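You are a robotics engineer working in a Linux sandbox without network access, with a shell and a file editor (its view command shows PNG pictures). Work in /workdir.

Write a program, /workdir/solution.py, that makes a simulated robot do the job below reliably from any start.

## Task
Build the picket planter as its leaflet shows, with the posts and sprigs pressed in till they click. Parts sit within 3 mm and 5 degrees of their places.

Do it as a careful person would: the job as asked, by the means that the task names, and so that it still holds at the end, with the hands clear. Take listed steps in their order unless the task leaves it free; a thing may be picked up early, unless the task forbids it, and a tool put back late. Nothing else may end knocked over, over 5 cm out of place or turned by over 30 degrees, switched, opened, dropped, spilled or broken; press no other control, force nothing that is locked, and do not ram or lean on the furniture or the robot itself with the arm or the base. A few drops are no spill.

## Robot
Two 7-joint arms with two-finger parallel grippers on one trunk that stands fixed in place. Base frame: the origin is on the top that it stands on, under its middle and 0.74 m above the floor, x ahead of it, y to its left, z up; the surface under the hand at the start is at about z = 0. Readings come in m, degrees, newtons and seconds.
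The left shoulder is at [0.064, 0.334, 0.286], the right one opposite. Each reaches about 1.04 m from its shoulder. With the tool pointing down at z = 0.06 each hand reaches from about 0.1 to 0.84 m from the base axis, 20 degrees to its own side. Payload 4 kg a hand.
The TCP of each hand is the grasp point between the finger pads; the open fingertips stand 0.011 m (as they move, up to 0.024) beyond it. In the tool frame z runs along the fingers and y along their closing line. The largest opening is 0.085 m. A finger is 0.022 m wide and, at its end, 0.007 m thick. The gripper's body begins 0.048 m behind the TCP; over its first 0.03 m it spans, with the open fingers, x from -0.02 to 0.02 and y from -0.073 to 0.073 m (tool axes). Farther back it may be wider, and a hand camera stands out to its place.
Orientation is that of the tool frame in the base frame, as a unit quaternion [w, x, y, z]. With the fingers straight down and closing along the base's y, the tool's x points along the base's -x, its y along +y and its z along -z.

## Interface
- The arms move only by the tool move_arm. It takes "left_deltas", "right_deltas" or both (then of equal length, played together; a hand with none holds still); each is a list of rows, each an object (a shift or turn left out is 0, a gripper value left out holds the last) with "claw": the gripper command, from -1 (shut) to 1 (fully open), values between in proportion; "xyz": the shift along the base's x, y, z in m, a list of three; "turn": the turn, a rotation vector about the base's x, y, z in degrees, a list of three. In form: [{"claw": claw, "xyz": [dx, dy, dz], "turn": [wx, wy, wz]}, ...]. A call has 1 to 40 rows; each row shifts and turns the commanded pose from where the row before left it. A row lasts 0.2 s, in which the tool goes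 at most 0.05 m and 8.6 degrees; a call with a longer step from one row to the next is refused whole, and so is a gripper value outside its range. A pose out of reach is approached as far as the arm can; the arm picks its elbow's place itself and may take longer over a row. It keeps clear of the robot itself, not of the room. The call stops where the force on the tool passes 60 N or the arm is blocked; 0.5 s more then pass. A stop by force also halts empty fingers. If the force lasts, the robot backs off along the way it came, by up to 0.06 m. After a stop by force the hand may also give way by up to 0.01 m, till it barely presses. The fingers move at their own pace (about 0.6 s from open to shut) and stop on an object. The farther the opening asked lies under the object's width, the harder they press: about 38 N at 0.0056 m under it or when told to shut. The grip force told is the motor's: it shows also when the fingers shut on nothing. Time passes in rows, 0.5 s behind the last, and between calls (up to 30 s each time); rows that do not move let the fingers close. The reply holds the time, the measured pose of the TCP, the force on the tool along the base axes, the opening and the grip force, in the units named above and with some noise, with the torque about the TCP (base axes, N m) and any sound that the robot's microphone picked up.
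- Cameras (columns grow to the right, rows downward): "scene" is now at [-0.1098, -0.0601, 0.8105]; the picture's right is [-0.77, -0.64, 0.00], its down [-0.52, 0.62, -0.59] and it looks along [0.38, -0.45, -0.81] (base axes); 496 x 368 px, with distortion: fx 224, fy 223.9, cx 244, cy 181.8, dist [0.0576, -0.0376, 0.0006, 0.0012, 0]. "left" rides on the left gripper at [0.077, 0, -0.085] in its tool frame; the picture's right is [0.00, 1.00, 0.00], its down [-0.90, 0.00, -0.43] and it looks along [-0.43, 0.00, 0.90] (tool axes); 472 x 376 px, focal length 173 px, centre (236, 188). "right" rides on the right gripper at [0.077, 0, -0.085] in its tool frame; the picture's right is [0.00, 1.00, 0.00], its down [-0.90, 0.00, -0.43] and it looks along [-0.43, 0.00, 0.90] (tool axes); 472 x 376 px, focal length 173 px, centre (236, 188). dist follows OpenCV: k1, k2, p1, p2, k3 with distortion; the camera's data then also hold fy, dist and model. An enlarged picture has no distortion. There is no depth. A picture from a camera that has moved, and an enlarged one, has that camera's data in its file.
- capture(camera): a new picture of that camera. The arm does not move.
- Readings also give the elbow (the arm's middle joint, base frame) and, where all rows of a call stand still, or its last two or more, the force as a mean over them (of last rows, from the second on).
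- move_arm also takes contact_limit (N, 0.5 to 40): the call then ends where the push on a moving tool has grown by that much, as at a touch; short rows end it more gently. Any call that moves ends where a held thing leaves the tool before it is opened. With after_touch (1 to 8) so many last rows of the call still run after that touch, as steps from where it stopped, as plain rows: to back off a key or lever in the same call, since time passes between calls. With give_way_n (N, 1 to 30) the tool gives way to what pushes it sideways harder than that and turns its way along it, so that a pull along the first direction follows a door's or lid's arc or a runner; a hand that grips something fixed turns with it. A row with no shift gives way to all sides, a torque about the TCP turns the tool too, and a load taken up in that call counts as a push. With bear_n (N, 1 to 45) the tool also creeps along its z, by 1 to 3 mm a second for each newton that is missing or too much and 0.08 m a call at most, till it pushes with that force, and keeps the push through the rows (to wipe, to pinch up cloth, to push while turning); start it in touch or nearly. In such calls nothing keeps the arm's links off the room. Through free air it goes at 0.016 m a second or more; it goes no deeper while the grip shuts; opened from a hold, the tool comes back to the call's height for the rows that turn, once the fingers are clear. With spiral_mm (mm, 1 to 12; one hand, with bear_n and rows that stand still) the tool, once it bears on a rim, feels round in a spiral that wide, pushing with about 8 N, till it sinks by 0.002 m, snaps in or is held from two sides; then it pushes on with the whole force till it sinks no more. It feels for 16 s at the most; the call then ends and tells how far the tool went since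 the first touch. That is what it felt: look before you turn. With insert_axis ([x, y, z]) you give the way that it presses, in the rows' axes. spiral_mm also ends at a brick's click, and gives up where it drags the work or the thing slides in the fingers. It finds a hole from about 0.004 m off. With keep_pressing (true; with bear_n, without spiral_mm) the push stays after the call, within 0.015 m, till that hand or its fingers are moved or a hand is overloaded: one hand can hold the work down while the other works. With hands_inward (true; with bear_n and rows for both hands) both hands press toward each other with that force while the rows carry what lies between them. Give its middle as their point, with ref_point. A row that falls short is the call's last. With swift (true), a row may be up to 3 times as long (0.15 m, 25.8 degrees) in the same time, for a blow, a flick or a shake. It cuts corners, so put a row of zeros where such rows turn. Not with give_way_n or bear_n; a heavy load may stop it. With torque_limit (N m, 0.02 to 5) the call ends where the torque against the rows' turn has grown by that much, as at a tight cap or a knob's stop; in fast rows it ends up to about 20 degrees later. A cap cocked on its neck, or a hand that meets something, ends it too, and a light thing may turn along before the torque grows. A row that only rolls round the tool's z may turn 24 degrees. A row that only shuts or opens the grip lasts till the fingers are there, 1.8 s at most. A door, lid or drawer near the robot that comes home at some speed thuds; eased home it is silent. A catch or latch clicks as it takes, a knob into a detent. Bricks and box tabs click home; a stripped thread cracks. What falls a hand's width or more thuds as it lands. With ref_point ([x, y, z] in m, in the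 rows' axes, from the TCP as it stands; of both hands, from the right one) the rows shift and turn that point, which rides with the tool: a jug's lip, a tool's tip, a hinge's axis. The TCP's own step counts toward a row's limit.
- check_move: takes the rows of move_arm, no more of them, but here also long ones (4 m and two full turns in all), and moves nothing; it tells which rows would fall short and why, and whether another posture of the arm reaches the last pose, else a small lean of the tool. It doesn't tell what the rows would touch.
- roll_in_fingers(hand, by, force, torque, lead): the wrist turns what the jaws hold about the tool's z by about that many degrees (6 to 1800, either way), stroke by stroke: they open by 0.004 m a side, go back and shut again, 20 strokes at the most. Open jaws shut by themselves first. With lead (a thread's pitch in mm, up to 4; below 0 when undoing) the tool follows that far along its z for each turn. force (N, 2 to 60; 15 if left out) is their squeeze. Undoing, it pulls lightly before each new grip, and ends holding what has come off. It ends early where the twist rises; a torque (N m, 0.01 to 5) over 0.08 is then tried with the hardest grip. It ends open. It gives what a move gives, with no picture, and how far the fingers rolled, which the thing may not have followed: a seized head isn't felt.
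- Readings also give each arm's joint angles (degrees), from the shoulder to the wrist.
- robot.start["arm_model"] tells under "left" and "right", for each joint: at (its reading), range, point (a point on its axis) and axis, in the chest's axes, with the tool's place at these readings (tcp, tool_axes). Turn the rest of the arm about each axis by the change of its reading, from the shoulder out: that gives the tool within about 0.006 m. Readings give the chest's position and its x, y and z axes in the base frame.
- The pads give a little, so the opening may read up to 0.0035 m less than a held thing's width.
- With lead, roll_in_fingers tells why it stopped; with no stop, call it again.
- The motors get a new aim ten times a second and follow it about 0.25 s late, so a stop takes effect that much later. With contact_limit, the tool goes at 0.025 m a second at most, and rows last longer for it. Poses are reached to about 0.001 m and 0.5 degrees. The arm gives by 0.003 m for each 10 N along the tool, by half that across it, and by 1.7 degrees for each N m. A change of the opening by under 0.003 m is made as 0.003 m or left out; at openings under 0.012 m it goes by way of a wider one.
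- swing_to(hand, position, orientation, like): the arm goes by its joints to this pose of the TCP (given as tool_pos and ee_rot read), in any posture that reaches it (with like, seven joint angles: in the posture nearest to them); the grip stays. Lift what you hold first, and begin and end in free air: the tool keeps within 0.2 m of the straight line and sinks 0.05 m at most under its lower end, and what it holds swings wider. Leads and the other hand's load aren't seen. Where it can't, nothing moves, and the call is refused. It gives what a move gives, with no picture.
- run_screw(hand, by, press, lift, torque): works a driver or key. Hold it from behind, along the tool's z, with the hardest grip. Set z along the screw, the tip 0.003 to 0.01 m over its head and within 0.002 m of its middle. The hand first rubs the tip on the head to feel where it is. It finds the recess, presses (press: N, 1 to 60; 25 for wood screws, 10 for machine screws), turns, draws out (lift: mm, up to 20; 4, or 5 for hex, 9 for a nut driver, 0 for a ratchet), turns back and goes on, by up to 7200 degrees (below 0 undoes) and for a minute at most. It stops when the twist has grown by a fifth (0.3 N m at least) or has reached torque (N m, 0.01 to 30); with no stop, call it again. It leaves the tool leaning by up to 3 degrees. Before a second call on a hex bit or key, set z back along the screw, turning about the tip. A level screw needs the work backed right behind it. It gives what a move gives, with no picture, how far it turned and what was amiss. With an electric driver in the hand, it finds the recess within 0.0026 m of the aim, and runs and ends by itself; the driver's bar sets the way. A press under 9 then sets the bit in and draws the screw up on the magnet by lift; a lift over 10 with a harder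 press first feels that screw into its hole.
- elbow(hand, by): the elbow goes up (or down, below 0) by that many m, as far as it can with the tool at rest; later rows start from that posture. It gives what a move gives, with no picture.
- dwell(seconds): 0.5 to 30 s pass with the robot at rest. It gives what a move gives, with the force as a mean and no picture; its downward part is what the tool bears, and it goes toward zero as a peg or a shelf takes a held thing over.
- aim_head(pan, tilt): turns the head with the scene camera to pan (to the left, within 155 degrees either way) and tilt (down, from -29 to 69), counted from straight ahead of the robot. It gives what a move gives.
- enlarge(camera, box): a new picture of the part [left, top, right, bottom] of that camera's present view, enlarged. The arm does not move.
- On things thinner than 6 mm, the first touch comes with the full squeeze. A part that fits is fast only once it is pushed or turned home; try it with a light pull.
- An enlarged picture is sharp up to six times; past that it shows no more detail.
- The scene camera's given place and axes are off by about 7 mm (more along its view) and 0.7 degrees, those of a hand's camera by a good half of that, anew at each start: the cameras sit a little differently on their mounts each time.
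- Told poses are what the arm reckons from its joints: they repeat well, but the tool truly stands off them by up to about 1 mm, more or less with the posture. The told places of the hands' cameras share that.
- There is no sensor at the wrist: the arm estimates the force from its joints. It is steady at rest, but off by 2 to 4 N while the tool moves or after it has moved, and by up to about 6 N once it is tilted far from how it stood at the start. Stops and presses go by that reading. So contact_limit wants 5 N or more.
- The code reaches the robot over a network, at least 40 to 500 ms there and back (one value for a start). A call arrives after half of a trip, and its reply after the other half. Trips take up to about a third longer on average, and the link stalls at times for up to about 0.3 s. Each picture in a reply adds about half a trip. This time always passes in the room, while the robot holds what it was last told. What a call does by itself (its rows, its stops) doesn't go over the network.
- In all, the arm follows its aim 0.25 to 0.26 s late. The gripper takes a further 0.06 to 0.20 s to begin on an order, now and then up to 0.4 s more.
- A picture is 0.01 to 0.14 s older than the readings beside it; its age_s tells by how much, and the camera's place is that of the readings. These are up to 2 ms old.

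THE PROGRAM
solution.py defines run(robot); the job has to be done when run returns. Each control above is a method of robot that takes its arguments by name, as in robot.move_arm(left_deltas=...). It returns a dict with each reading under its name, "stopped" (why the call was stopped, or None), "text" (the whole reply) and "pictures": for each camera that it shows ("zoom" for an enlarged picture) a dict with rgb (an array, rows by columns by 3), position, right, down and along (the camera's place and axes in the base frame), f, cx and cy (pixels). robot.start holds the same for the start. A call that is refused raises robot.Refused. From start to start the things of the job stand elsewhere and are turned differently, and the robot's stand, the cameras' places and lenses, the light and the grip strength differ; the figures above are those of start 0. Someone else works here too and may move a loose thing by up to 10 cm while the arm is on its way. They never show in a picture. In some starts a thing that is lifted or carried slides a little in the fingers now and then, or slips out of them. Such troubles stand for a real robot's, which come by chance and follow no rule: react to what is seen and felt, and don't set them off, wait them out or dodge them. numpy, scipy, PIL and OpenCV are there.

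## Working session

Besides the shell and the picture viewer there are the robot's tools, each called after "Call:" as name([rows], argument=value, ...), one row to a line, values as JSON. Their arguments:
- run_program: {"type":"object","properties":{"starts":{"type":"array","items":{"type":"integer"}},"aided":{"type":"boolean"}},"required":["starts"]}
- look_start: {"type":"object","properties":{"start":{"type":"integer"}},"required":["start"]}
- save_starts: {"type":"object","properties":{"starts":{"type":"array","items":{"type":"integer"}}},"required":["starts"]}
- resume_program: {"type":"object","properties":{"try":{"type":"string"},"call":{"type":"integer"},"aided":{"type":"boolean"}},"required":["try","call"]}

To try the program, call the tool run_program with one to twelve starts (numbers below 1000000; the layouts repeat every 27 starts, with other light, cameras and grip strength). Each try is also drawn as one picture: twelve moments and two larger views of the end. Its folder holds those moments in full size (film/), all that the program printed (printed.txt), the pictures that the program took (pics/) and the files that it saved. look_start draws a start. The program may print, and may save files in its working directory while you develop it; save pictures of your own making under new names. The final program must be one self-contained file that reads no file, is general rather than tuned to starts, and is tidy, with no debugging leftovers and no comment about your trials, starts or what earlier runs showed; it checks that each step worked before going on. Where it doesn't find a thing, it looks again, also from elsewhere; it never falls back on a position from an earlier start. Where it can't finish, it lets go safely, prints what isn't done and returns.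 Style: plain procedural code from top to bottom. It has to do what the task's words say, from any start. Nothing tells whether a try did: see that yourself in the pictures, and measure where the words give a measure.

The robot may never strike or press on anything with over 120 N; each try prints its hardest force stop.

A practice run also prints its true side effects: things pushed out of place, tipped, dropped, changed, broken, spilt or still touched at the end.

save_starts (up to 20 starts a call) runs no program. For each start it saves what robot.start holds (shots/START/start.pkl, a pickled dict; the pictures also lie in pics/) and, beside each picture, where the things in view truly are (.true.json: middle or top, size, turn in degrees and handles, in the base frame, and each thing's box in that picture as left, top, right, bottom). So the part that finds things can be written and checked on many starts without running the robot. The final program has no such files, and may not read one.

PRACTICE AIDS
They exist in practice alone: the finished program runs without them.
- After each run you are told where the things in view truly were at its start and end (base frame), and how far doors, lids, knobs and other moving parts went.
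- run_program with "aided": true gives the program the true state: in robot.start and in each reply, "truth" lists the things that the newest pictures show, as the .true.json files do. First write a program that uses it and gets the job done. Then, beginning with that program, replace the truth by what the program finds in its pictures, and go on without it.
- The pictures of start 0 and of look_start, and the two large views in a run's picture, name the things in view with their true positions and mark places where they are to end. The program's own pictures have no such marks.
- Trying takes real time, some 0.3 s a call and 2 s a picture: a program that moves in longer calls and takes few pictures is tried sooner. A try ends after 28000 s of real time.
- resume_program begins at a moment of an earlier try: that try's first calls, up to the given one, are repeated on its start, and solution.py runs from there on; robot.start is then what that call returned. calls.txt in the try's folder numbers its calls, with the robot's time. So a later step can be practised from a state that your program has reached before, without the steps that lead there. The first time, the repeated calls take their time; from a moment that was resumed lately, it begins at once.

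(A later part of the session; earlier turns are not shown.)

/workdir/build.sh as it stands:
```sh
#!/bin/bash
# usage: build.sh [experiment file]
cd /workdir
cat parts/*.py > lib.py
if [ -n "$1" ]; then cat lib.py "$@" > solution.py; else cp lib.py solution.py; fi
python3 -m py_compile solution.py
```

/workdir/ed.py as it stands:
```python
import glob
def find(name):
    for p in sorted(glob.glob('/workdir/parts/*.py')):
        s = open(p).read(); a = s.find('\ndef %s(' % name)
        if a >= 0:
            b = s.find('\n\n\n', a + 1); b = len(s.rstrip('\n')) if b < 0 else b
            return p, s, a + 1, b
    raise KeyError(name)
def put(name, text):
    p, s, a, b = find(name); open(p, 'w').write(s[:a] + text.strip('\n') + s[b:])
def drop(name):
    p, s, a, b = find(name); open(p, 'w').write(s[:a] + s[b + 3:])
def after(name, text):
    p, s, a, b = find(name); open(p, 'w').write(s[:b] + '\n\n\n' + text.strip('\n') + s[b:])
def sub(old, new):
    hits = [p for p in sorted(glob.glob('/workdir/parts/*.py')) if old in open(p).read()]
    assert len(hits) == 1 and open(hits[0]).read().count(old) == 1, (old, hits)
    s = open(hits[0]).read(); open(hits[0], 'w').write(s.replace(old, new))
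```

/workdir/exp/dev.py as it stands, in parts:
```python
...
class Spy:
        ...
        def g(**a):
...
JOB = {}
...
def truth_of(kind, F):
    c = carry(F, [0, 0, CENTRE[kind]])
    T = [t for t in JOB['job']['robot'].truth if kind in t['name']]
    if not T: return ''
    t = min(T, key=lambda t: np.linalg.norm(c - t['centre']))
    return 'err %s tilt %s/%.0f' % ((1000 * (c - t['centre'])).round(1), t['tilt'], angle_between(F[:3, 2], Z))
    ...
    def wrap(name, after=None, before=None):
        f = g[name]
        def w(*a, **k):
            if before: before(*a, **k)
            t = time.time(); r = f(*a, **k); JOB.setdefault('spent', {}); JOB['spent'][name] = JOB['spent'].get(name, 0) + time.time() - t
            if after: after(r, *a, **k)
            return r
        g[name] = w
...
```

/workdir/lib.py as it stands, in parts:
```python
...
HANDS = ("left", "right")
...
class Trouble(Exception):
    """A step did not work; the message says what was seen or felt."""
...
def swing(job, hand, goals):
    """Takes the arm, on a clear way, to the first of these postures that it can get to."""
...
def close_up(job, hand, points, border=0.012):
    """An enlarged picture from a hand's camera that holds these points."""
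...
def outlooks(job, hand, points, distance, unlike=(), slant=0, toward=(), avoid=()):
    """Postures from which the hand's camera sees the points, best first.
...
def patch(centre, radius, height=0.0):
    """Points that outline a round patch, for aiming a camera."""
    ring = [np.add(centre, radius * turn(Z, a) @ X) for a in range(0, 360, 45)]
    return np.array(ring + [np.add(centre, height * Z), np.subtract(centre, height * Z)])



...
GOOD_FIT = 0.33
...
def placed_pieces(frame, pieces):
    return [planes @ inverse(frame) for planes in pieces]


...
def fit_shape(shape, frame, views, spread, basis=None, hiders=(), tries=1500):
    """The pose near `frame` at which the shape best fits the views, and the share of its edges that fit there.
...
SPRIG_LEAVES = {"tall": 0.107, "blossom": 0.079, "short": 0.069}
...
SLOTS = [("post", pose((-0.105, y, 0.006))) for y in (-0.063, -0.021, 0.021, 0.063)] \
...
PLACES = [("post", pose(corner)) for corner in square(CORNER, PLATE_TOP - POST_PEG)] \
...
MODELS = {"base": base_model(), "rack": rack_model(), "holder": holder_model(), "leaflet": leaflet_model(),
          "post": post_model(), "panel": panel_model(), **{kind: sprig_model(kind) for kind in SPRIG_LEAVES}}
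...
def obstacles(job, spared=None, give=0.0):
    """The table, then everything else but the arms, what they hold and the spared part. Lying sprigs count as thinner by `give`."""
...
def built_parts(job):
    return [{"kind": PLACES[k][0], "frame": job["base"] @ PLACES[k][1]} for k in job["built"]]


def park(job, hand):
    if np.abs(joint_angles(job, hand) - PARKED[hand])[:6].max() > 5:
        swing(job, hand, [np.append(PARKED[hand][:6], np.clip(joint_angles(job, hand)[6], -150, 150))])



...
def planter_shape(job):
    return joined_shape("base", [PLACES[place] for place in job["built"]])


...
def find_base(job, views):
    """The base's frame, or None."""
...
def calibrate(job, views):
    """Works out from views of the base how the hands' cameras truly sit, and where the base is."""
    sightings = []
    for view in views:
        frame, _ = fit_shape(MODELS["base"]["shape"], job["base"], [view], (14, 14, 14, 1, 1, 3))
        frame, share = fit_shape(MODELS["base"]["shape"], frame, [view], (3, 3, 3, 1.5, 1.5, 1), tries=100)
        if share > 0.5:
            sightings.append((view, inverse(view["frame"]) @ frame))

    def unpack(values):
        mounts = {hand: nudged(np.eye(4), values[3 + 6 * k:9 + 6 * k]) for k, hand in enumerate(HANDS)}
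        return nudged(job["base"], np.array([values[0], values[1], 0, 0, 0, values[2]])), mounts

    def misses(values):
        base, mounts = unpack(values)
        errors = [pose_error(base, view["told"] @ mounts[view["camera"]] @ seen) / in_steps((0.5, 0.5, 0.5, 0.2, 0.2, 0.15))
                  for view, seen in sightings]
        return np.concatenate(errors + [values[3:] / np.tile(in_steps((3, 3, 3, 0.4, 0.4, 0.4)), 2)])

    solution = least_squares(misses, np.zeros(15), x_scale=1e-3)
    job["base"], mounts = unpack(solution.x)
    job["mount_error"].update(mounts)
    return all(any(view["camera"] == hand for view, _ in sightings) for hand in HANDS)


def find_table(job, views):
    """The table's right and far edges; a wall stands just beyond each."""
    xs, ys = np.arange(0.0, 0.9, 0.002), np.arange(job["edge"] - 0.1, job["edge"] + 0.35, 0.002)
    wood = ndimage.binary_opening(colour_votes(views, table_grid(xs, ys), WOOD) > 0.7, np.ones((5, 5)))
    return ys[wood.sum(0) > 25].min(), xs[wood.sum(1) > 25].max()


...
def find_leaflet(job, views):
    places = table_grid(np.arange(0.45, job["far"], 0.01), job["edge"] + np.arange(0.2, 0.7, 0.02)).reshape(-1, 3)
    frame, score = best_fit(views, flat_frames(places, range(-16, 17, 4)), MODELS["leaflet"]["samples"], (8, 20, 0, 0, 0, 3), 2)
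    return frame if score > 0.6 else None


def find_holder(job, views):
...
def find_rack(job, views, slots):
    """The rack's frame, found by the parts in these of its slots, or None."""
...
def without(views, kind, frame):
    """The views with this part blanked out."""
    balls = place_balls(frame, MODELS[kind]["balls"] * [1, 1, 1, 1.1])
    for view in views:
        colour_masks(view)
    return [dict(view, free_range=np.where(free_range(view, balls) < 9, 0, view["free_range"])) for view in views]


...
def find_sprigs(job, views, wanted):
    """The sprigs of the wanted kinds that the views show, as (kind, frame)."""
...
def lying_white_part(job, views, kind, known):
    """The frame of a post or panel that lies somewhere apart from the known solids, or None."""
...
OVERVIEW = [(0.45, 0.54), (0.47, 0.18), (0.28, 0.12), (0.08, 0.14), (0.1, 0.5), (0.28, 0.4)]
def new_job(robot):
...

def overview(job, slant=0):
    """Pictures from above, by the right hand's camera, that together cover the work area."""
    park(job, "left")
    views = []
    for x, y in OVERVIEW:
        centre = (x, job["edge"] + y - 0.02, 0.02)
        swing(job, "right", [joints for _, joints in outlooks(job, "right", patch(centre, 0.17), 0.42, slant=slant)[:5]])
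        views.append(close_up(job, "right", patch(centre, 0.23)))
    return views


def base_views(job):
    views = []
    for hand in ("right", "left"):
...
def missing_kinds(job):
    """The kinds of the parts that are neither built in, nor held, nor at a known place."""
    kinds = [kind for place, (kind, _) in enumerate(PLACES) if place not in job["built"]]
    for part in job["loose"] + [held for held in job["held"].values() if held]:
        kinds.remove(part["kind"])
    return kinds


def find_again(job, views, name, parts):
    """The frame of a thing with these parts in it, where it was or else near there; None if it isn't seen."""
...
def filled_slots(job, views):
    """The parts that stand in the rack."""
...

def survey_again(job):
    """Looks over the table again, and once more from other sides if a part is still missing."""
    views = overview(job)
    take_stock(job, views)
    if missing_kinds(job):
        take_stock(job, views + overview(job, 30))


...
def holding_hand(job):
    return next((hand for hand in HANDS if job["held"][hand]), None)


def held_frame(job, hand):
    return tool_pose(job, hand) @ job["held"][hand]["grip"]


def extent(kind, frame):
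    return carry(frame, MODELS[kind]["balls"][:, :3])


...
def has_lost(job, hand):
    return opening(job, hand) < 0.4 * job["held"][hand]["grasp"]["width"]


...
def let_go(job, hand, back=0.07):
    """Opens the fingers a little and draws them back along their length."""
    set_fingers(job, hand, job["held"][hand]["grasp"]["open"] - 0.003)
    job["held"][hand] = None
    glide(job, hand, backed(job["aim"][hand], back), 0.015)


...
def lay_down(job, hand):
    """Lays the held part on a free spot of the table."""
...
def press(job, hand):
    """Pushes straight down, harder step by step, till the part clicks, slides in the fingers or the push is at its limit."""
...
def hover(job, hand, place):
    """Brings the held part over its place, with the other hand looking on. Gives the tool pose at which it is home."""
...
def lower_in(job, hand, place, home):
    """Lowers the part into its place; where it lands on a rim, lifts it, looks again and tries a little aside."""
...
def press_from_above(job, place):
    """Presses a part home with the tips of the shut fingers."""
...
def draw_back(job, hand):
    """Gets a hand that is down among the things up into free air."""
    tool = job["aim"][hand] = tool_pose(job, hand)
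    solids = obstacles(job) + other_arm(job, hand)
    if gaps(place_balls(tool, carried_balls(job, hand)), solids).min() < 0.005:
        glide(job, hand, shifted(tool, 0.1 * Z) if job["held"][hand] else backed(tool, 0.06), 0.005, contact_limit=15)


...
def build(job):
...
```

```bash
cd /workdir && cat parts/70_hold.py parts/72_take.py parts/74_set.py parts/80_main.py; cat exp/dev.py
```

```text
# ---------------------------------------------------------------- looking at what a hand holds

def holding_hand(job):
    return next((hand for hand in HANDS if job["held"][hand]), None)


def held_frame(job, hand):
    return tool_pose(job, hand) @ job["held"][hand]["grip"]


def extent(kind, frame):
    return carry(frame, MODELS[kind]["balls"][:, :3])


def following(kind, before, after):
    """The move that takes a part from one frame to another by the least turn that its symmetry allows."""
    if kind in SPRIG_LEAVES:
        return pose(after[:3, 3], axes_along(after[:3, 2], before[:3, 0])) @ inverse(before)
    return max(after @ turns_of(kind) @ inverse(before), key=np.trace)


def fit_held(job, hand, views, slack):
    """Fits the held part to the views. Mostly it can slide, and turn about the closing line."""
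    held, tool, frame = job["held"][hand], tool_pose(job, hand), held_frame(job, hand)
    pinch = carry(inverse(frame), carry(tool, (fingertip(held["grasp"]["width"]) - 0.01) * Z))
    basis = pose(carry(frame, pinch * [held["kind"] == "panel", 0, 1]), axes_along(frame[:3, 2], np.cross(tool[:3, 1], frame[:3, 2])))
    return fit_part(views, held["kind"], frame, slack * np.array([4, 3, 4, 3, 5, 3]), basis, int(600 * slack ** 2))


def has_lost(job, hand):
    return opening(job, hand) < 0.4 * job["held"][hand]["grasp"]["width"]


def check_hold(job, hand):
    if has_lost(job, hand):
        raise Trouble(f"the {job['held'][hand]['kind']} has slipped out")


def measure_grip(job, hand, views):
    """Works out from the views how the part sits in the fingers now."""
    check_hold(job, hand)
    frame, share = fit_held(job, hand, views, 1)
    if share < 0.6:
        far_frame, far_share = fit_held(job, hand, views, 3.5)
        if far_share > share + 0.1:
            frame, share = far_frame, far_share
    if share < GOOD_FIT:
        raise Trouble(f"the {job['held'][hand]['kind']} is not as it was in the fingers")
    job["held"][hand]["grip"] = inverse(tool_pose(job, hand)) @ frame
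    return share


def watch(job, hand, points, avoid=()):
    """Brings the other hand's camera to where it sees these points from the side that this hand's own camera can't judge."""
    side = unit(tool_pose(job, hand)[:3, 1] * [1, 1, 0])
    choices = outlooks(job, OTHER[hand], points, 0.27, toward=[0.7 * Z + side, 0.7 * Z - side], avoid=avoid)
    swing(job, OTHER[hand], [joints for _, joints in choices[:5]])


# ---------------------------------------------------------------- picking up, passing over and laying down

def refit(part, views, reach=10):
    """Fits a loose part to new views near where it was; tells whether it was found there."""
    kind, frame = part["kind"], part["frame"]
    if kind in SPRIG_LEAVES:
        if not is_upright(part) and reach > 5:
            across = axes_along(frame[:3, 2], Z)
            start = pose(frame[:3, 3], across)
            frame = following(kind, frame, climb(lambda tried: lying_score(views, kind, tried), start, (1, reach, reach, reach, 0, 0), MODELS[kind]["middle"])[0]) @ frame
        frame, share = fit_sprig(views, kind, frame, (5, 5, 4, 3, 3))
    else:
        tip = 1.5 if "slot" in part else 4
        frame, share = fit_shape(MODELS[kind]["shape"], frame, views, (reach, reach, tip, tip, tip, reach * 0.6), pose(carry(frame, MODELS[kind]["middle"])))
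    if share > GOOD_FIT:
        part["frame"] = frame
    return share > GOOD_FIT


def study(job, hand, part):
    """Looks closely at a part that lies, a little from its side, and at its neighbours. Gives the view."""
    kind, middle = part["kind"], carry(part["frame"], MODELS[part["kind"]]["middle"])
    side = axes_along(Z, part["frame"][:3, 2])[:, 1]
    side = side * np.sign(side @ ((0.3, job["edge"] + 0.6, 0) - middle))
    park(job, OTHER[hand])
    swing(job, hand, [joints for _, joints in outlooks(job, hand, extent(kind, part["frame"]), 0.22, toward=[Z + 0.55 * side])[:5]])
    view = close_up(job, hand, extent(kind, part["frame"]), 0.04)
    if not refit(part, [view], 14):
        raise Trouble(f"the {kind} is not where it was")
    return view


def reach_in(job, hand, tool):
    """Brings the open fingers round a part, gently."""
    travel(job, hand, backed(tool, 0.035))
    glide(job, hand, tool, 0.003, contact_limit=7)
    if np.linalg.norm(tool_pose(job, hand)[:3, 3] - tool[:3, 3]) > 0.004:
        glide(job, hand, backed(tool, 0.07))
        raise Trouble("the fingers met something on their way to the part")


def take_hold(job, hand, kind, frame, grasp):
    set_fingers(job, hand, 0)
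    if not 0.5 * grasp["width"] < opening(job, hand) < grasp["width"] + 0.005:
        set_fingers(job, hand, grasp["open"])
        glide(job, hand, backed(job["aim"][hand], 0.07))
        raise Trouble(f"the fingers did not shut on the {kind}")
    grip = inverse(tool_pose(job, hand)) @ frame
    job["held"][hand] = {"kind": kind, "grasp": grasp, "grip": shifted(grip, -carry(grip, grasp["pinch"]) * Y)}


def let_go(job, hand, back=0.07):
    """Opens the fingers a little and draws them back along their length."""
    set_fingers(job, hand, job["held"][hand]["grasp"]["open"] - 0.003)
    job["held"][hand] = None
    glide(job, hand, backed(job["aim"][hand], back), 0.015)


def pick_up(job, option):
    part, views = option["part"], []
    if not is_upright(part):
        views = [study(job, option["hand"], part)]
        option = best_pick(job, part, option["ends"], (option["give"], option["give"] + 0.003)) or option
    hand, grasp, kind, before = option["hand"], option["grasp"], part["kind"], option["frame"]
    park(job, OTHER[hand])
    set_fingers(job, hand, grasp["open"])
    job["failed"].append(option["tool"])
    go_to(job, hand, option["way"], obstacles(job, part, option["give"]) + other_arm(job, hand))
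    view = close_up(job, hand, extent(kind, before), 0.035)
    if not refit(part, views + [view], 5 if views else 10) or fit_share(kind, part["frame"], view) < GOOD_FIT:
        job["failed"].pop()
        raise Trouble(f"the {kind} is not where it was")
    tool = following(kind, before, part["frame"]) @ option["tool"]
    reach_in(job, hand, tool)
    take_hold(job, hand, kind, part["frame"], grasp)
    job["loose"] = [other for other in job["loose"] if other is not part]
    travel(job, hand, shifted(tool, 0.02 * Z), 0.005)
    travel(job, hand, shifted(tool, lift_for(part) * Z))
    check_hold(job, hand)
    job["failed"].pop()


def pass_over(job, giver, grasp):
    """The other hand takes the held part over, with this grasp."""
    taker, kind = OTHER[giver], job["held"][giver]["kind"]
    joints, planned, tool = plan_pass(job, giver, grasp)
    park(job, taker)
    swing(job, giver, [joints])
    before = held_frame(job, giver)
    tool = following(kind, planned, before) @ tool
    set_fingers(job, taker, grasp["open"])
    go_to(job, taker, [backed(tool, 0.08), tool])
    measure_grip(job, giver, [close_up(job, hand, extent(kind, before), 0.03) for hand in HANDS])
    frame = held_frame(job, giver)
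    reach_in(job, taker, following(kind, before, frame) @ tool)
    take_hold(job, taker, kind, frame, grasp)
    let_go(job, giver)
    check_hold(job, taker)


def lay_down(job, hand):
    """Lays the held part on a free spot of the table."""
    kind, option = job["held"][hand]["kind"], rest_option(job, hand)
    if option is None:
        raise Trouble(f"there is no free spot for the {kind}")
    park(job, OTHER[hand])
    go_to(job, hand, option["way"])
    if not glide(job, hand, shifted(option["tool"], 0.02 * Z), 0.005, contact_limit=7)["stopped"]:
        glide(job, hand, shifted(option["tool"], -0.003 * Z), 0.002, contact_limit=6)
    job["loose"].append({"kind": kind, "frame": held_frame(job, hand)})
    let_go(job, hand)


# ---------------------------------------------------------------- setting parts in

ENTRY = {"post": POST_PEG, "panel": 0.084, **dict.fromkeys(SPRIG_LEAVES, SPRIG_PEG)}


def aim_points(job, hand, place):
    hole = carry(job["base"], PLACES[place][1][:3, 3] * [0.6, 0.6, 0] + 0.04 * Z)
    return np.vstack([extent(PLACES[place][0], held_frame(job, hand)), patch(hole, 0.07)])


def aim_part(job, hand, place):
    """Sees the held part together with the planter, with both hands' cameras; gives the tool pose at which the part is home."""
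    kind, frame = PLACES[place]
    own, side = (close_up(job, camera, aim_points(job, hand, place)) for camera in (hand, OTHER[hand]))
    planter, hiders = planter_shape(job), placed_pieces(held_frame(job, hand), MODELS[kind]["shape"]["pieces"])
    base, share = fit_shape(planter, job["base"], [own, side], (5, 5, 1, 0.2, 0.2, 2), hiders=hiders, tries=500)
    if share < GOOD_FIT:
        raise Trouble("the planter is not where it was")
    job["base"] = base = levelled(base)
    for view in (own, side):
        seen, _ = fit_shape(planter, base, [view], (2, 2, 2, 0.15, 0.15, 0.3), base @ pose(frame[:3, 3] + 0.04 * Z), hiders, 100)
        view.update(frame=base @ inverse(seen) @ view["frame"], hiders=placed_pieces(base, planter["pieces"]))
    measure_grip(job, hand, [own, side])
    return following(kind, held_frame(job, hand), base @ frame) @ tool_pose(job, hand)


def press(job, hand):
    """Pushes straight down, harder step by step, till the part clicks, slides in the fingers or the push is at its limit."""
    along = tool_pose(job, hand)[:3, 2]
    idle, height = force(job, hand)[2], tool_pose(job, hand)[2, 3]
    for _ in range(14):
        if job["clicked"] or force(job, hand)[2] - idle > 44 or tool_pose(job, hand)[2, 3] < height - 0.006:
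            break
        if glide(job, hand, shifted(job["aim"][hand], -0.0008 * (Z + along * along[2])), 0.001)["stopped"]:
            break
    glide(job, hand, tool_pose(job, hand))


def hover(job, hand, place):
    """Brings the held part over its place, with the other hand looking on. Gives the tool pose at which it is home."""
    held = job["held"][hand]
    for _ in range(3):
        option = place_option(job, hand, place, held["grasp"], obstacles(job), held["grip"])
        if option is None:
            break
        park(job, OTHER[hand])
        go_to(job, hand, option["way"])
        lowered = settle(job["arms"][hand], [joint_angles(job, hand)], option["tool"])[0][0]
        watch(job, hand, aim_points(job, hand, place), arm_solids(job["arms"][hand], lowered, carried_balls(job, hand)))
        home = aim_part(job, hand, place)
        if np.all(np.abs(pose_error(home, option["tool"])) < in_steps((9, 9, 9, 5, 5, 5))):
            return home
    raise Trouble(f"the {held['kind']} can't be set in as it is held")


def lower_in(job, hand, place, home):
    """Lowers the part into its place; where it lands on a rim, lifts it, looks again and tries a little aside."""
    kind = PLACES[place][0]
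    entry = ENTRY[kind] * Z
    travel(job, hand, shifted(home, max(hover_shift(job, place)[2], ENTRY[kind] + 0.015) * Z), 0.015)
    for attempt in range(7):
        travel(job, hand, shifted(home, entry + 0.009 * Z), 0.005, contact_limit=8)
        home = aim_part(job, hand, place)
        aside = 0.0013 * (attempt > 1) * turn(Z, 72 * 2 * attempt) @ X
        for height in (0.0055, 0.002):
            creep(job, hand, shifted(home, aside + entry + height * Z))
        if kind == "panel":
            glide(job, hand, shifted(home, aside + 0.008 * Z), 0.003, contact_limit=9)
        if kind != "panel" or tool_pose(job, hand)[2, 3] < home[2, 3] + 0.01:
            glide(job, hand, shifted(home, aside - 0.004 * Z), 0.0015, contact_limit=7)
        if tool_pose(job, hand)[2, 3] < home[2, 3] + 0.005:
            return
        glide(job, hand, shifted(home, aside + entry + 0.013 * Z), 0.01)
    raise Trouble(f"the {kind} did not go in")


def press_from_above(job, place):
    """Presses a part home with the tips of the shut fingers."""
    option = press_option(job, place)
    if option is None:
        return
    hand = option["hand"]
    park(job, OTHER[hand])
    set_fingers(job, hand, 0)
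    go_to(job, hand, option["way"])
    glide(job, hand, option["way"][-1], 0.002, contact_limit=7)
    if PLACES[place][0] != "panel":
        press(job, hand)
    glide(job, hand, option["way"][0], 0.015)


def set_in(job, hand, place):
    kind = PLACES[place][0]
    home = hover(job, hand, place)
    job["clicked"] = False
    lower_in(job, hand, place, home)
    if kind != "panel":
        press(job, hand)
    job["built"].append(place)
    let_go(job, hand, 0.06)
    if kind != "panel" and not job["clicked"]:
        press_from_above(job, place)
        if not job["clicked"]:
            job["built"].remove(place)
            raise Trouble(f"the {kind} did not click")


# ---------------------------------------------------------------- the job

def open_places(job):
    """The places still to be filled in the leaflet's present step."""
    left = [place for place in range(len(PLACES)) if place not in job["built"]]
    return [place for place in left if PLACES[place][0] == PLACES[left[0]][0]]


def next_step(job):
    """Does one thing: picks a part up, passes it to the other hand, sets it in, or lays it out of the way."""
    hand, places = holding_hand(job), open_places(job)
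    if hand is None:
        pick_up(job, choose_pick(job, places[0]))
        return
    held = job["held"][hand]
    for place in places if held["kind"] == PLACES[places[0]][0] else []:
        ends = place_options(job, place)
        ends = [end for end in ends if end["hand"] != hand or end["grasp"] is not held["grasp"]]
        if held["grasp"]["final"] and (direct := place_option(job, hand, place, held["grasp"], obstacles(job), held["grip"])):
            ends.append(direct)
        route = best_route(held["kind"], [{"hand": hand, "grasp": held["grasp"], "cost": 0}], ends)
        if route:
            passes = route[2]
            pass_over(job, hand, passes[0]["grasp"]) if passes else set_in(job, hand, place)
            return
    lay_down(job, hand)


def draw_back(job, hand):
    """Gets a hand that is down among the things up into free air."""
    tool = job["aim"][hand] = tool_pose(job, hand)
    solids = obstacles(job) + other_arm(job, hand)
    if gaps(place_balls(tool, carried_balls(job, hand)), solids).min() < 0.005:
        glide(job, hand, shifted(tool, 0.1 * Z) if job["held"][hand] else backed(tool, 0.06), 0.005, contact_limit=15)


def recover(job):
    """After trouble: sees what the hands hold, and where everything is now."""
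    for hand in HANDS:
        if job["held"][hand] and has_lost(job, hand):
            job["held"][hand] = None
        draw_back(job, hand)
    survey_again(job)


def build(job):
    troubles, steps, shaken = 0, 0, False
    while open_places(job) and troubles < 8 and steps < 30:
        count = len(job["built"])
        try:
            if shaken:
                recover(job)
            shaken = False
            next_step(job)
        except Trouble as trouble:
            print(f"Trouble: {trouble}.")
            troubles, shaken = troubles + 1, True
        troubles, steps = (0, 0) if len(job["built"]) > count else (troubles, steps + 1)


def run(robot):
    job = new_job(robot)
    first_survey(job)
    build(job)
    for hand in HANDS:
        park(job, hand)
    print("Not done:", [PLACES[place][0] for place in range(len(PLACES)) if place not in job["built"]])


# ======== development harness
import pickle, time, os, sys, traceback
np.set_printoptions(precision=4, suppress=True, linewidth=200)
class Spy:
    def __init__(s, robot, calls=0):
        s.r = robot; s.calls = calls; s.start = robot.start; s.Refused = robot.Refused; s.truth = robot.start.get('truth', []); s.spent = {}; s.t = 0
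    def __getattr__(s, k):
        f = getattr(s.r, k)
        def g(**a):
            s.calls += 1; t = time.time()
            try: r = f(**a)
            except s.Refused as e:
                print('   #%d %s REFUSED %s' % (s.calls, k, e)); raise
            finally: s.spent[k] = s.spent.get(k, 0) + time.time() - t
            s.last = r; s.t = r.get('time', s.t)
            if r.get('pictures') and 'truth' in r: s.truth = r['truth']
            snd = r.get('heard')
            if r.get('stopped') or snd: print('   #%d %s t=%.0f stopped=%s %s' % (s.calls, k, s.t, (r.get('stopped') or '-').replace('the force on the tool changed by as much as was asked', 'touch'), snd or ''))
            return r
        return g
def snapshot(job, tag=''):
    name = 'job_%d.pkl' % job['robot'].calls
    pickle.dump({k: v for k, v in job.items() if k != 'robot'}, open(name, 'wb'))
def restore(robot, path):
    job = pickle.load(open(path, 'rb')); job['robot'] = Spy(robot, int(path.split('_')[-1][:-4])); JOB['job'] = job
    for h in job['held'].values():
        if h: h['grasp'] = min(GRASPS[h['kind']], key=lambda g: np.abs(g['tool'] - h['grasp']['tool']).sum() + abs(g['open'] - h['grasp']['open']))
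    return job
def state(job, h):
    r = job['readings']; return '%s %s op %.4f gf %.0f F %s M %s' % (h, r[h+'_tool_pos'], r[h+'_opening'], r[h+'_grasp_force'], r[h+'_contact_force'], r[h+'_moment'])
def keep(view, name):
    pickle.dump(dict({k: v for k, v in view.items() if k not in ('colours', 'slopes', 'edge_distance')}, truth=JOB['job']['robot'].truth), open(name + '.pkl', 'wb'))
def fr(F):
    if F is None: return 'None'
    return '%s %s' % ((F[:3, 3] * 1000).round(1), Rotation.from_matrix(F[:3, :3]).as_euler('ZYX', degrees=True).round(1))
JOB = {}
CENTRE = {'tall': .0985, 'short': .0795, 'blossom': .0825, 'post': .0525, 'panel': .049, 'base': 0.026}
def truth_of(kind, F):
    c = carry(F, [0, 0, CENTRE[kind]])
    T = [t for t in JOB['job']['robot'].truth if kind in t['name']]
    if not T: return ''
    t = min(T, key=lambda t: np.linalg.norm(c - t['centre']))
    return 'err %s tilt %s/%.0f' % ((1000 * (c - t['centre'])).round(1), t['tilt'], angle_between(F[:3, 2], Z))
def lean_of(g): return int(round(np.degrees(np.arctan2(-g['tool'][0,2],-g['tool'][2,2]))))
def opt(o): return '%s%s%d/%d' % (o['hand'][0].upper(), o['grasp']['zone'][0], lean_of(o['grasp']), 1000 * o['grasp']['open'])
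def trace():
    g = globals(); T0 = time.time()
    def now(): r = JOB['job']['robot']; return '#%d t=%.0f real=%.0f' % (r.calls, r.t, time.time() - T0)
    def wrap(name, after=None, before=None):
        f = g[name]
        def w(*a, **k):
            if before: before(*a, **k)
            t = time.time(); r = f(*a, **k); JOB.setdefault('spent', {}); JOB['spent'][name] = JOB['spent'].get(name, 0) + time.time() - t
            if after: after(r, *a, **k)
            return r
        g[name] = w
    nj = g['new_job']
    def new(robot):
        JOB['job'] = nj(Spy(robot)); return JOB['job']
    g['new_job'] = new
    wrap('close_up', lambda v, job, *a, **k: keep(v, 'v%d' % job['robot'].calls))
    wrap('refit', lambda r, part, views, *a, **k: print('  refit #%d' % JOB['job']['robot'].calls, part['kind'], fr(part['frame']), r, '%.2f' % JOB.get('share', 0), truth_of(part['kind'], part['frame'])))
    wrap('fit_shape', lambda r, *a, **k: JOB.update(share=r[1]))
    wrap('fit_part', lambda r, *a, **k: JOB.update(share=r[1]))
    wrap('fit_share', lambda r, *a, **k: print('  one view %.2f' % r))
    mg = g['measure_grip']; wrap('creep', lambda r, job, hand, T: print('   creep', ((tool_pose(job, hand) - T)[:3, 3] * 1000).round(1), rotation_between(T[:3, :3], tool_pose(job, hand)[:3, :3]).round(2)))
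    def measure(job, hand, views, *a):
        g0 = job['held'][hand]['grip']; r = mg(job, hand, views, *a); h = job['held'][hand]
        print('  grip #%d' % job['robot'].calls, fr(following(h['kind'], np.eye(4), inverse(g0) @ h['grip'])), 'share %.2f op %.4f' % (r, opening(job, hand)), truth_of(h['kind'], held_frame(job, hand)))
        return r
    g['measure_grip'] = measure
    wrap('aim_part', lambda r, job, hand, place: print('  aim', fr(job['base']), '%.2f' % JOB['share'], 'to go', ((r - tool_pose(job, hand))[:3, 3] * 1000).round(1), rotation_between(tool_pose(job, hand)[:3, :3], r[:3, :3]).round(1)))
    wrap('next_step', before=lambda job: snapshot(job))
    wrap('pick_up', before=lambda job, o: print('PICK', now(), o['part']['kind'], opt(o), 'cost %.1f give %.3f' % (o['cost'], o['give']), fr(o['frame'])))
    wrap('pass_over', before=lambda job, h, gr: print('PASS', now(), opt({'hand': OTHER[h], 'grasp': gr})))
    wrap('set_in', before=lambda job, h, p: print('SET', now(), p, opt(dict(job['held'][h], hand=h))))
    wrap('lay_down', before=lambda job, h: print('LAY', now(), h))
    wrap('press_from_above', before=lambda job, p: print('PRESS', now(), p))
    wrap('recover', before=lambda job: (snapshot(job), print('RECOVER', now(), state(job, 'left'), state(job, 'right'))))
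    def stock(r, job, *a):
        print('STOCK', now(), 'base', fr(job['base']), 'rack', fr(job['rack']), 'holder', fr(job['holder']), 'edge %.3f' % job['edge'], 'missing', missing_kinds(job))
        for p in job['loose']:
            if 'slot' not in p: print('     ', p['kind'], fr(p['frame']))
    wrap('take_stock', stock); wrap('first_survey', stock)
    for name in ('find_way', 'outlooks', 'choose_pick', 'plan_pass', 'place_options', 'make_view', 'rate_postures', 'find_edges', 'climb'): wrap(name)
def summary():
    job = JOB['job']; r = job['robot']
    print('TIMES robot', {k: round(v) for k, v in r.spent.items()}, 'own', {k: round(v) for k, v in JOB['spent'].items()})
    if r.truth:
        try:
            look_at(job, 'right', patch(carry(job['base'], 0.08 * Z), 0.13), 0.36, slant=20); park(job, 'right')
            print('TRUE base', truth_of('base', job['base']), [truth_of(p['kind'], p['frame']) for p in built_parts(job)])
        except Trouble as e: print(e)
    print('END built', len(job['built']), 'calls', r.calls, 't %.0f' % r.t)
_run = run
def run(robot):
    trace()
    try: _run(robot)
    finally: snapshot(JOB['job']); summary()
def fresh(robot, path):
    job = restore(robot, path); job['robot'].calls = 0
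    job['readings'] = {k: v for k, v in robot.start.items() if k.startswith(HANDS)}; job['aim'] = {h: tool_pose(job, h) for h in HANDS}
    return job
def which(robot):
    import glob
    for p in glob.glob('/workdir/shots/*/start.pkl'):
        s = pickle.load(open(p, 'rb'))
        if np.allclose(s['pictures']['scene']['along'], robot.start['pictures']['scene']['along'], atol=0.004) and np.allclose(s['right_tool_pos'], robot.start['right_tool_pos'], atol=0.002): return int(p.split('/')[-2])
```

```bash
cd /workdir && cat > /tmp/e1.py <<'EOF'
import sys; sys.path.insert(0,'/workdir')
from ed import *
put('overview', '''
def overview(job, slant=0):
    """Pictures from above, by the right hand's camera, that together cover the work area."""
    park(job, "left")
    views = []
    for x, y in OVERVIEW:
        centre = (x, job["edge"] + y - 0.02, 0.02)
        swing(job, "right", [joints for _, joints in outlooks(job, "right", patch(centre, 0.17), 0.42, slant=slant)[:5]])
        view = [close_up(job, "right", patch(centre, 0.23))]
        hand = holding_hand(job)
        views += without(view, job["held"][hand]["kind"], held_frame(job, hand)) if hand else view
    return views
''')
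put('first_survey', '''
def find_kit(job, views):
    """Finds the base, the rack and what stands round them; tells whether all were found."""
    job["base"] = find_base(job, views)
    if job["base"] is None or not calibrate(job, base_views(job)):
        return False
    for view in views:
        view["frame"] = view["told"] @ job["mount_error"][view["camera"]]
    job["edge"], job["far"] = find_table(job, views)
    leaflet, holder, rack = find_leaflet(job, views), find_holder(job, views), find_rack(job, views, SLOTS)
    if leaflet is None or holder is None or rack is None:
        return False
    job.update(leaflet=leaflet, holder=holder, rack=rack, border=rack[1, 3] + 0.105)
    job["loose"] = [{"kind": kind, "frame": rack @ slot, "slot": slot} for kind, slot in SLOTS]
    return True


def first_survey(job):
    for slant in (0, 0, 20, 30):
        views = overview(job, slant)
        if find_kit(job, views):
            find_loose_parts(job, views)
            return
    raise Trouble("the kit was not found")
''')
put('take_stock', '''
def find_loose_parts(job, views):
    for name, parts in (("holder", []), ("rack", [(part["kind"], part["slot"]) for part in job["loose"] if "slot" in part])):
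        frame = find_again(job, views, name, parts)
        job[name] = job[name] if frame is None else frame
    job["loose"] = []
    for part in filled_slots(job, views):
        job["loose"] += [part] * (part["kind"] in missing_kinds(job))
    for part in built_parts(job) + job["loose"]:
        views = without(views, part["kind"], part["frame"])
    for kind, frame in find_sprigs(job, views, [kind for kind in missing_kinds(job) if kind in SPRIG_LEAVES]):
        job["loose"].append({"kind": kind, "frame": frame})
        views = without(views, kind, frame)
    for kind in [kind for kind in missing_kinds(job)[::-1] if kind not in SPRIG_LEAVES]:
        frame = lying_white_part(job, views, kind, obstacles(job))
        if frame is not None:
            job["loose"].append({"kind": kind, "frame": frame})
            views = without(views, kind, frame)


def take_stock(job, views):
    """Finds everything anew; tells whether nothing is missing."""
    base = find_again(job, views, "base", [PLACES[place] for place in job["built"]])
    job["base"] = job["base"] if base is None else base
    find_loose_parts(job, views)
    return base is not None and not missing_kinds(job)
''')
put('survey_again', '''
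def survey_again(job):
    """Looks over the table again, and once more from other sides if something is still missing."""
    views = overview(job)
    if not take_stock(job, views):
        take_stock(job, views + overview(job, 30))
''')
sub('''    job["base"], mounts = unpack(solution.x)
    job["mount_error"].update(mounts)
    return all(any(view["camera"] == hand for view, _ in sightings) for hand in HANDS)''',
'''    if np.abs(solution.fun).max() > 6 or any(sum(view["camera"] == hand for view, _ in sightings) < 2 for hand in HANDS):
        return False
    job["base"], mounts = unpack(solution.x)
    job["mount_error"].update(mounts)
    return True''')
sub('''"""Works out from views of the base how the hands' cameras truly sit, and where the base is."""''', '''"""Works out from views of the base how the hands' cameras truly sit, and where the base is; tells whether the views agree."""''')
put('set_in', '''
def is_seated(job, place):
    """Whether the hands' cameras see the part at its place."""
    kind, frame = PLACES[place]
    home, others = job["base"] @ frame, planter_shape(dict(job, built=[other for other in job["built"] if other != place]))
    views = [close_up(job, camera, extent(kind, home), 0.03) for camera in HANDS]
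    seen, share = fit_shape(MODELS[kind]["shape"], home, views, (3, 3, 8, 1.5, 4, 1.5), hiders=placed_pieces(job["base"], others["pieces"]), tries=500)
    return share > GOOD_FIT and np.abs(extent(kind, seen) - extent(kind, home)).max() < 0.0025


def set_in(job, hand, place):
    kind = PLACES[place][0]
    home = hover(job, hand, place)
    job["clicked"] = False
    lower_in(job, hand, place, home)
    if kind != "panel":
        press(job, hand)
    job["built"].append(place)
    let_go(job, hand, 0.06)
    for attempt in range(3):
        if is_seated(job, place) if kind == "panel" else job["clicked"]:
            return
        if attempt < 2:
            press_from_above(job, place)
    job["built"].remove(place)
    raise Trouble(f"the {kind} is not home")
''')
put('run', '''
def leave_off(job):
    """Lays down what a hand still holds, and takes both hands well away."""
    for hand in HANDS:
        try:
            draw_back(job, hand)
            if job["held"][hand] and not has_lost(job, hand):
                lay_down(job, hand)
            park(job, hand)
        except (Trouble, job["robot"].Refused) as trouble:
            print(f"Trouble: {trouble}.")


def run(robot):
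    job = new_job(robot)
    try:
        first_survey(job)
        build(job)
    except (Trouble, robot.Refused) as trouble:
        print(f"Trouble: {trouble}.")
    leave_off(job)
    left = [kind for place, (kind, _) in enumerate(PLACES) if place not in job["built"]]
    print("Not done, still to be set in: " + ", ".join(left) if left else "The planter is built.")
''')
sub('''        except Trouble as trouble:
            print(f"Trouble: {trouble}.")
            troubles, shaken''', '''        except (Trouble, job["robot"].Refused) as trouble:
            print(f"Trouble: {trouble}.")
            troubles, shaken''')
EOF
python3 /tmp/e1.py && python3 - <<'EOF'
s=open('/workdir/exp/dev.py').read()
s=s.replace("    wrap('lay_down',", "    wrap('is_seated', lambda r, job, p: print('  seated', r, '%.2f' % JOB['share'], truth_of(PLACES[p][0], job['base'] @ PLACES[p][1])))\n    ls = g['least_squares']\n    def lsq(*a, **k):\n        r = ls(*a, **k); print('  calib', len(r.fun), 'max res %.1f' % np.abs(r.fun).max()); return r\n    g['least_squares'] = lsq\n    wrap('lay_down',")
open('/workdir/exp/dev.py','w').write(s)
EOF
./build.sh exp/dev.py && python3 -c "import solution" && python3 -m pyflakes lib.py 2>&1 | head; cat t_rack.py | head -40; ls shots
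```

```text
python3.13: No module named pyflakes
from lib import *
import pickle,glob,re,time
np.set_printoptions(precision=2,suppress=True,linewidth=200)
d='runs/022_start13'
N=sorted(int(re.findall(r'v(\d+)\.pkl',p)[0]) for p in glob.glob(d+'/v*.pkl'))
for end,present in ((16,range(8)),(65,range(8)),(264,(4,5)),(480,(4,)),(676,(4,))):
    views=[pickle.load(open(f'{d}/v{n}.pkl','rb')) for n in [n for n in N if n<=end][-6:]]
    job=pickle.load(open(f'{d}/job_{max(end,32)}.pkl','rb')); job['rack']=pickle.load(open(f'{d}/job_32.pkl','rb'))['rack']
    for v in views: v['frame']=v['told']@job['mount_error']['right']
    for shift in (0,0.08):
        t=time.time(); R=find_again(dict(job,rack=shifted(job['rack'],shift*X)),views,'rack',[SLOTS[k] for k in present]); print(end,shift,None if R is None else (R[:3,3]*1000,heading(R[:3,0])),'t %.1f'%(time.time()-t))
        if shift==0: job['rack']=R
    R=job['rack']
    print('   colour',np.array([colour_scores(views,R@s,MODELS[k]['samples']) for k,s in SLOTS]))
    print('   edges ',np.array([fit_shape(MODELS[k]['shape'],R@s,views,(2,2,1,.5,.5,1),tries=30,hiders=placed_pieces(R,joined_shape('rack',[SLOTS[j] for j in present if SLOTS[j][1] is not s])['pieces']))[1] for k,s in SLOTS]))
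    for name in ('base','holder'):
        t=time.time(); B=find_again(dict(job,**{name:shifted(job[name],0.07*Y)}),views,name,[PLACES[p] for p in job['built']] if name=='base' else []); print('  ',name,None if B is None else (B[:3,3]*1000,heading(B[:3,0])),'t %.1f'%(time.time()-t))
0
1
10
11
12
13
14
15
16
17
18
19
2
20
21
22
23
24
25
26
3
4
5
6
7
8
9
```

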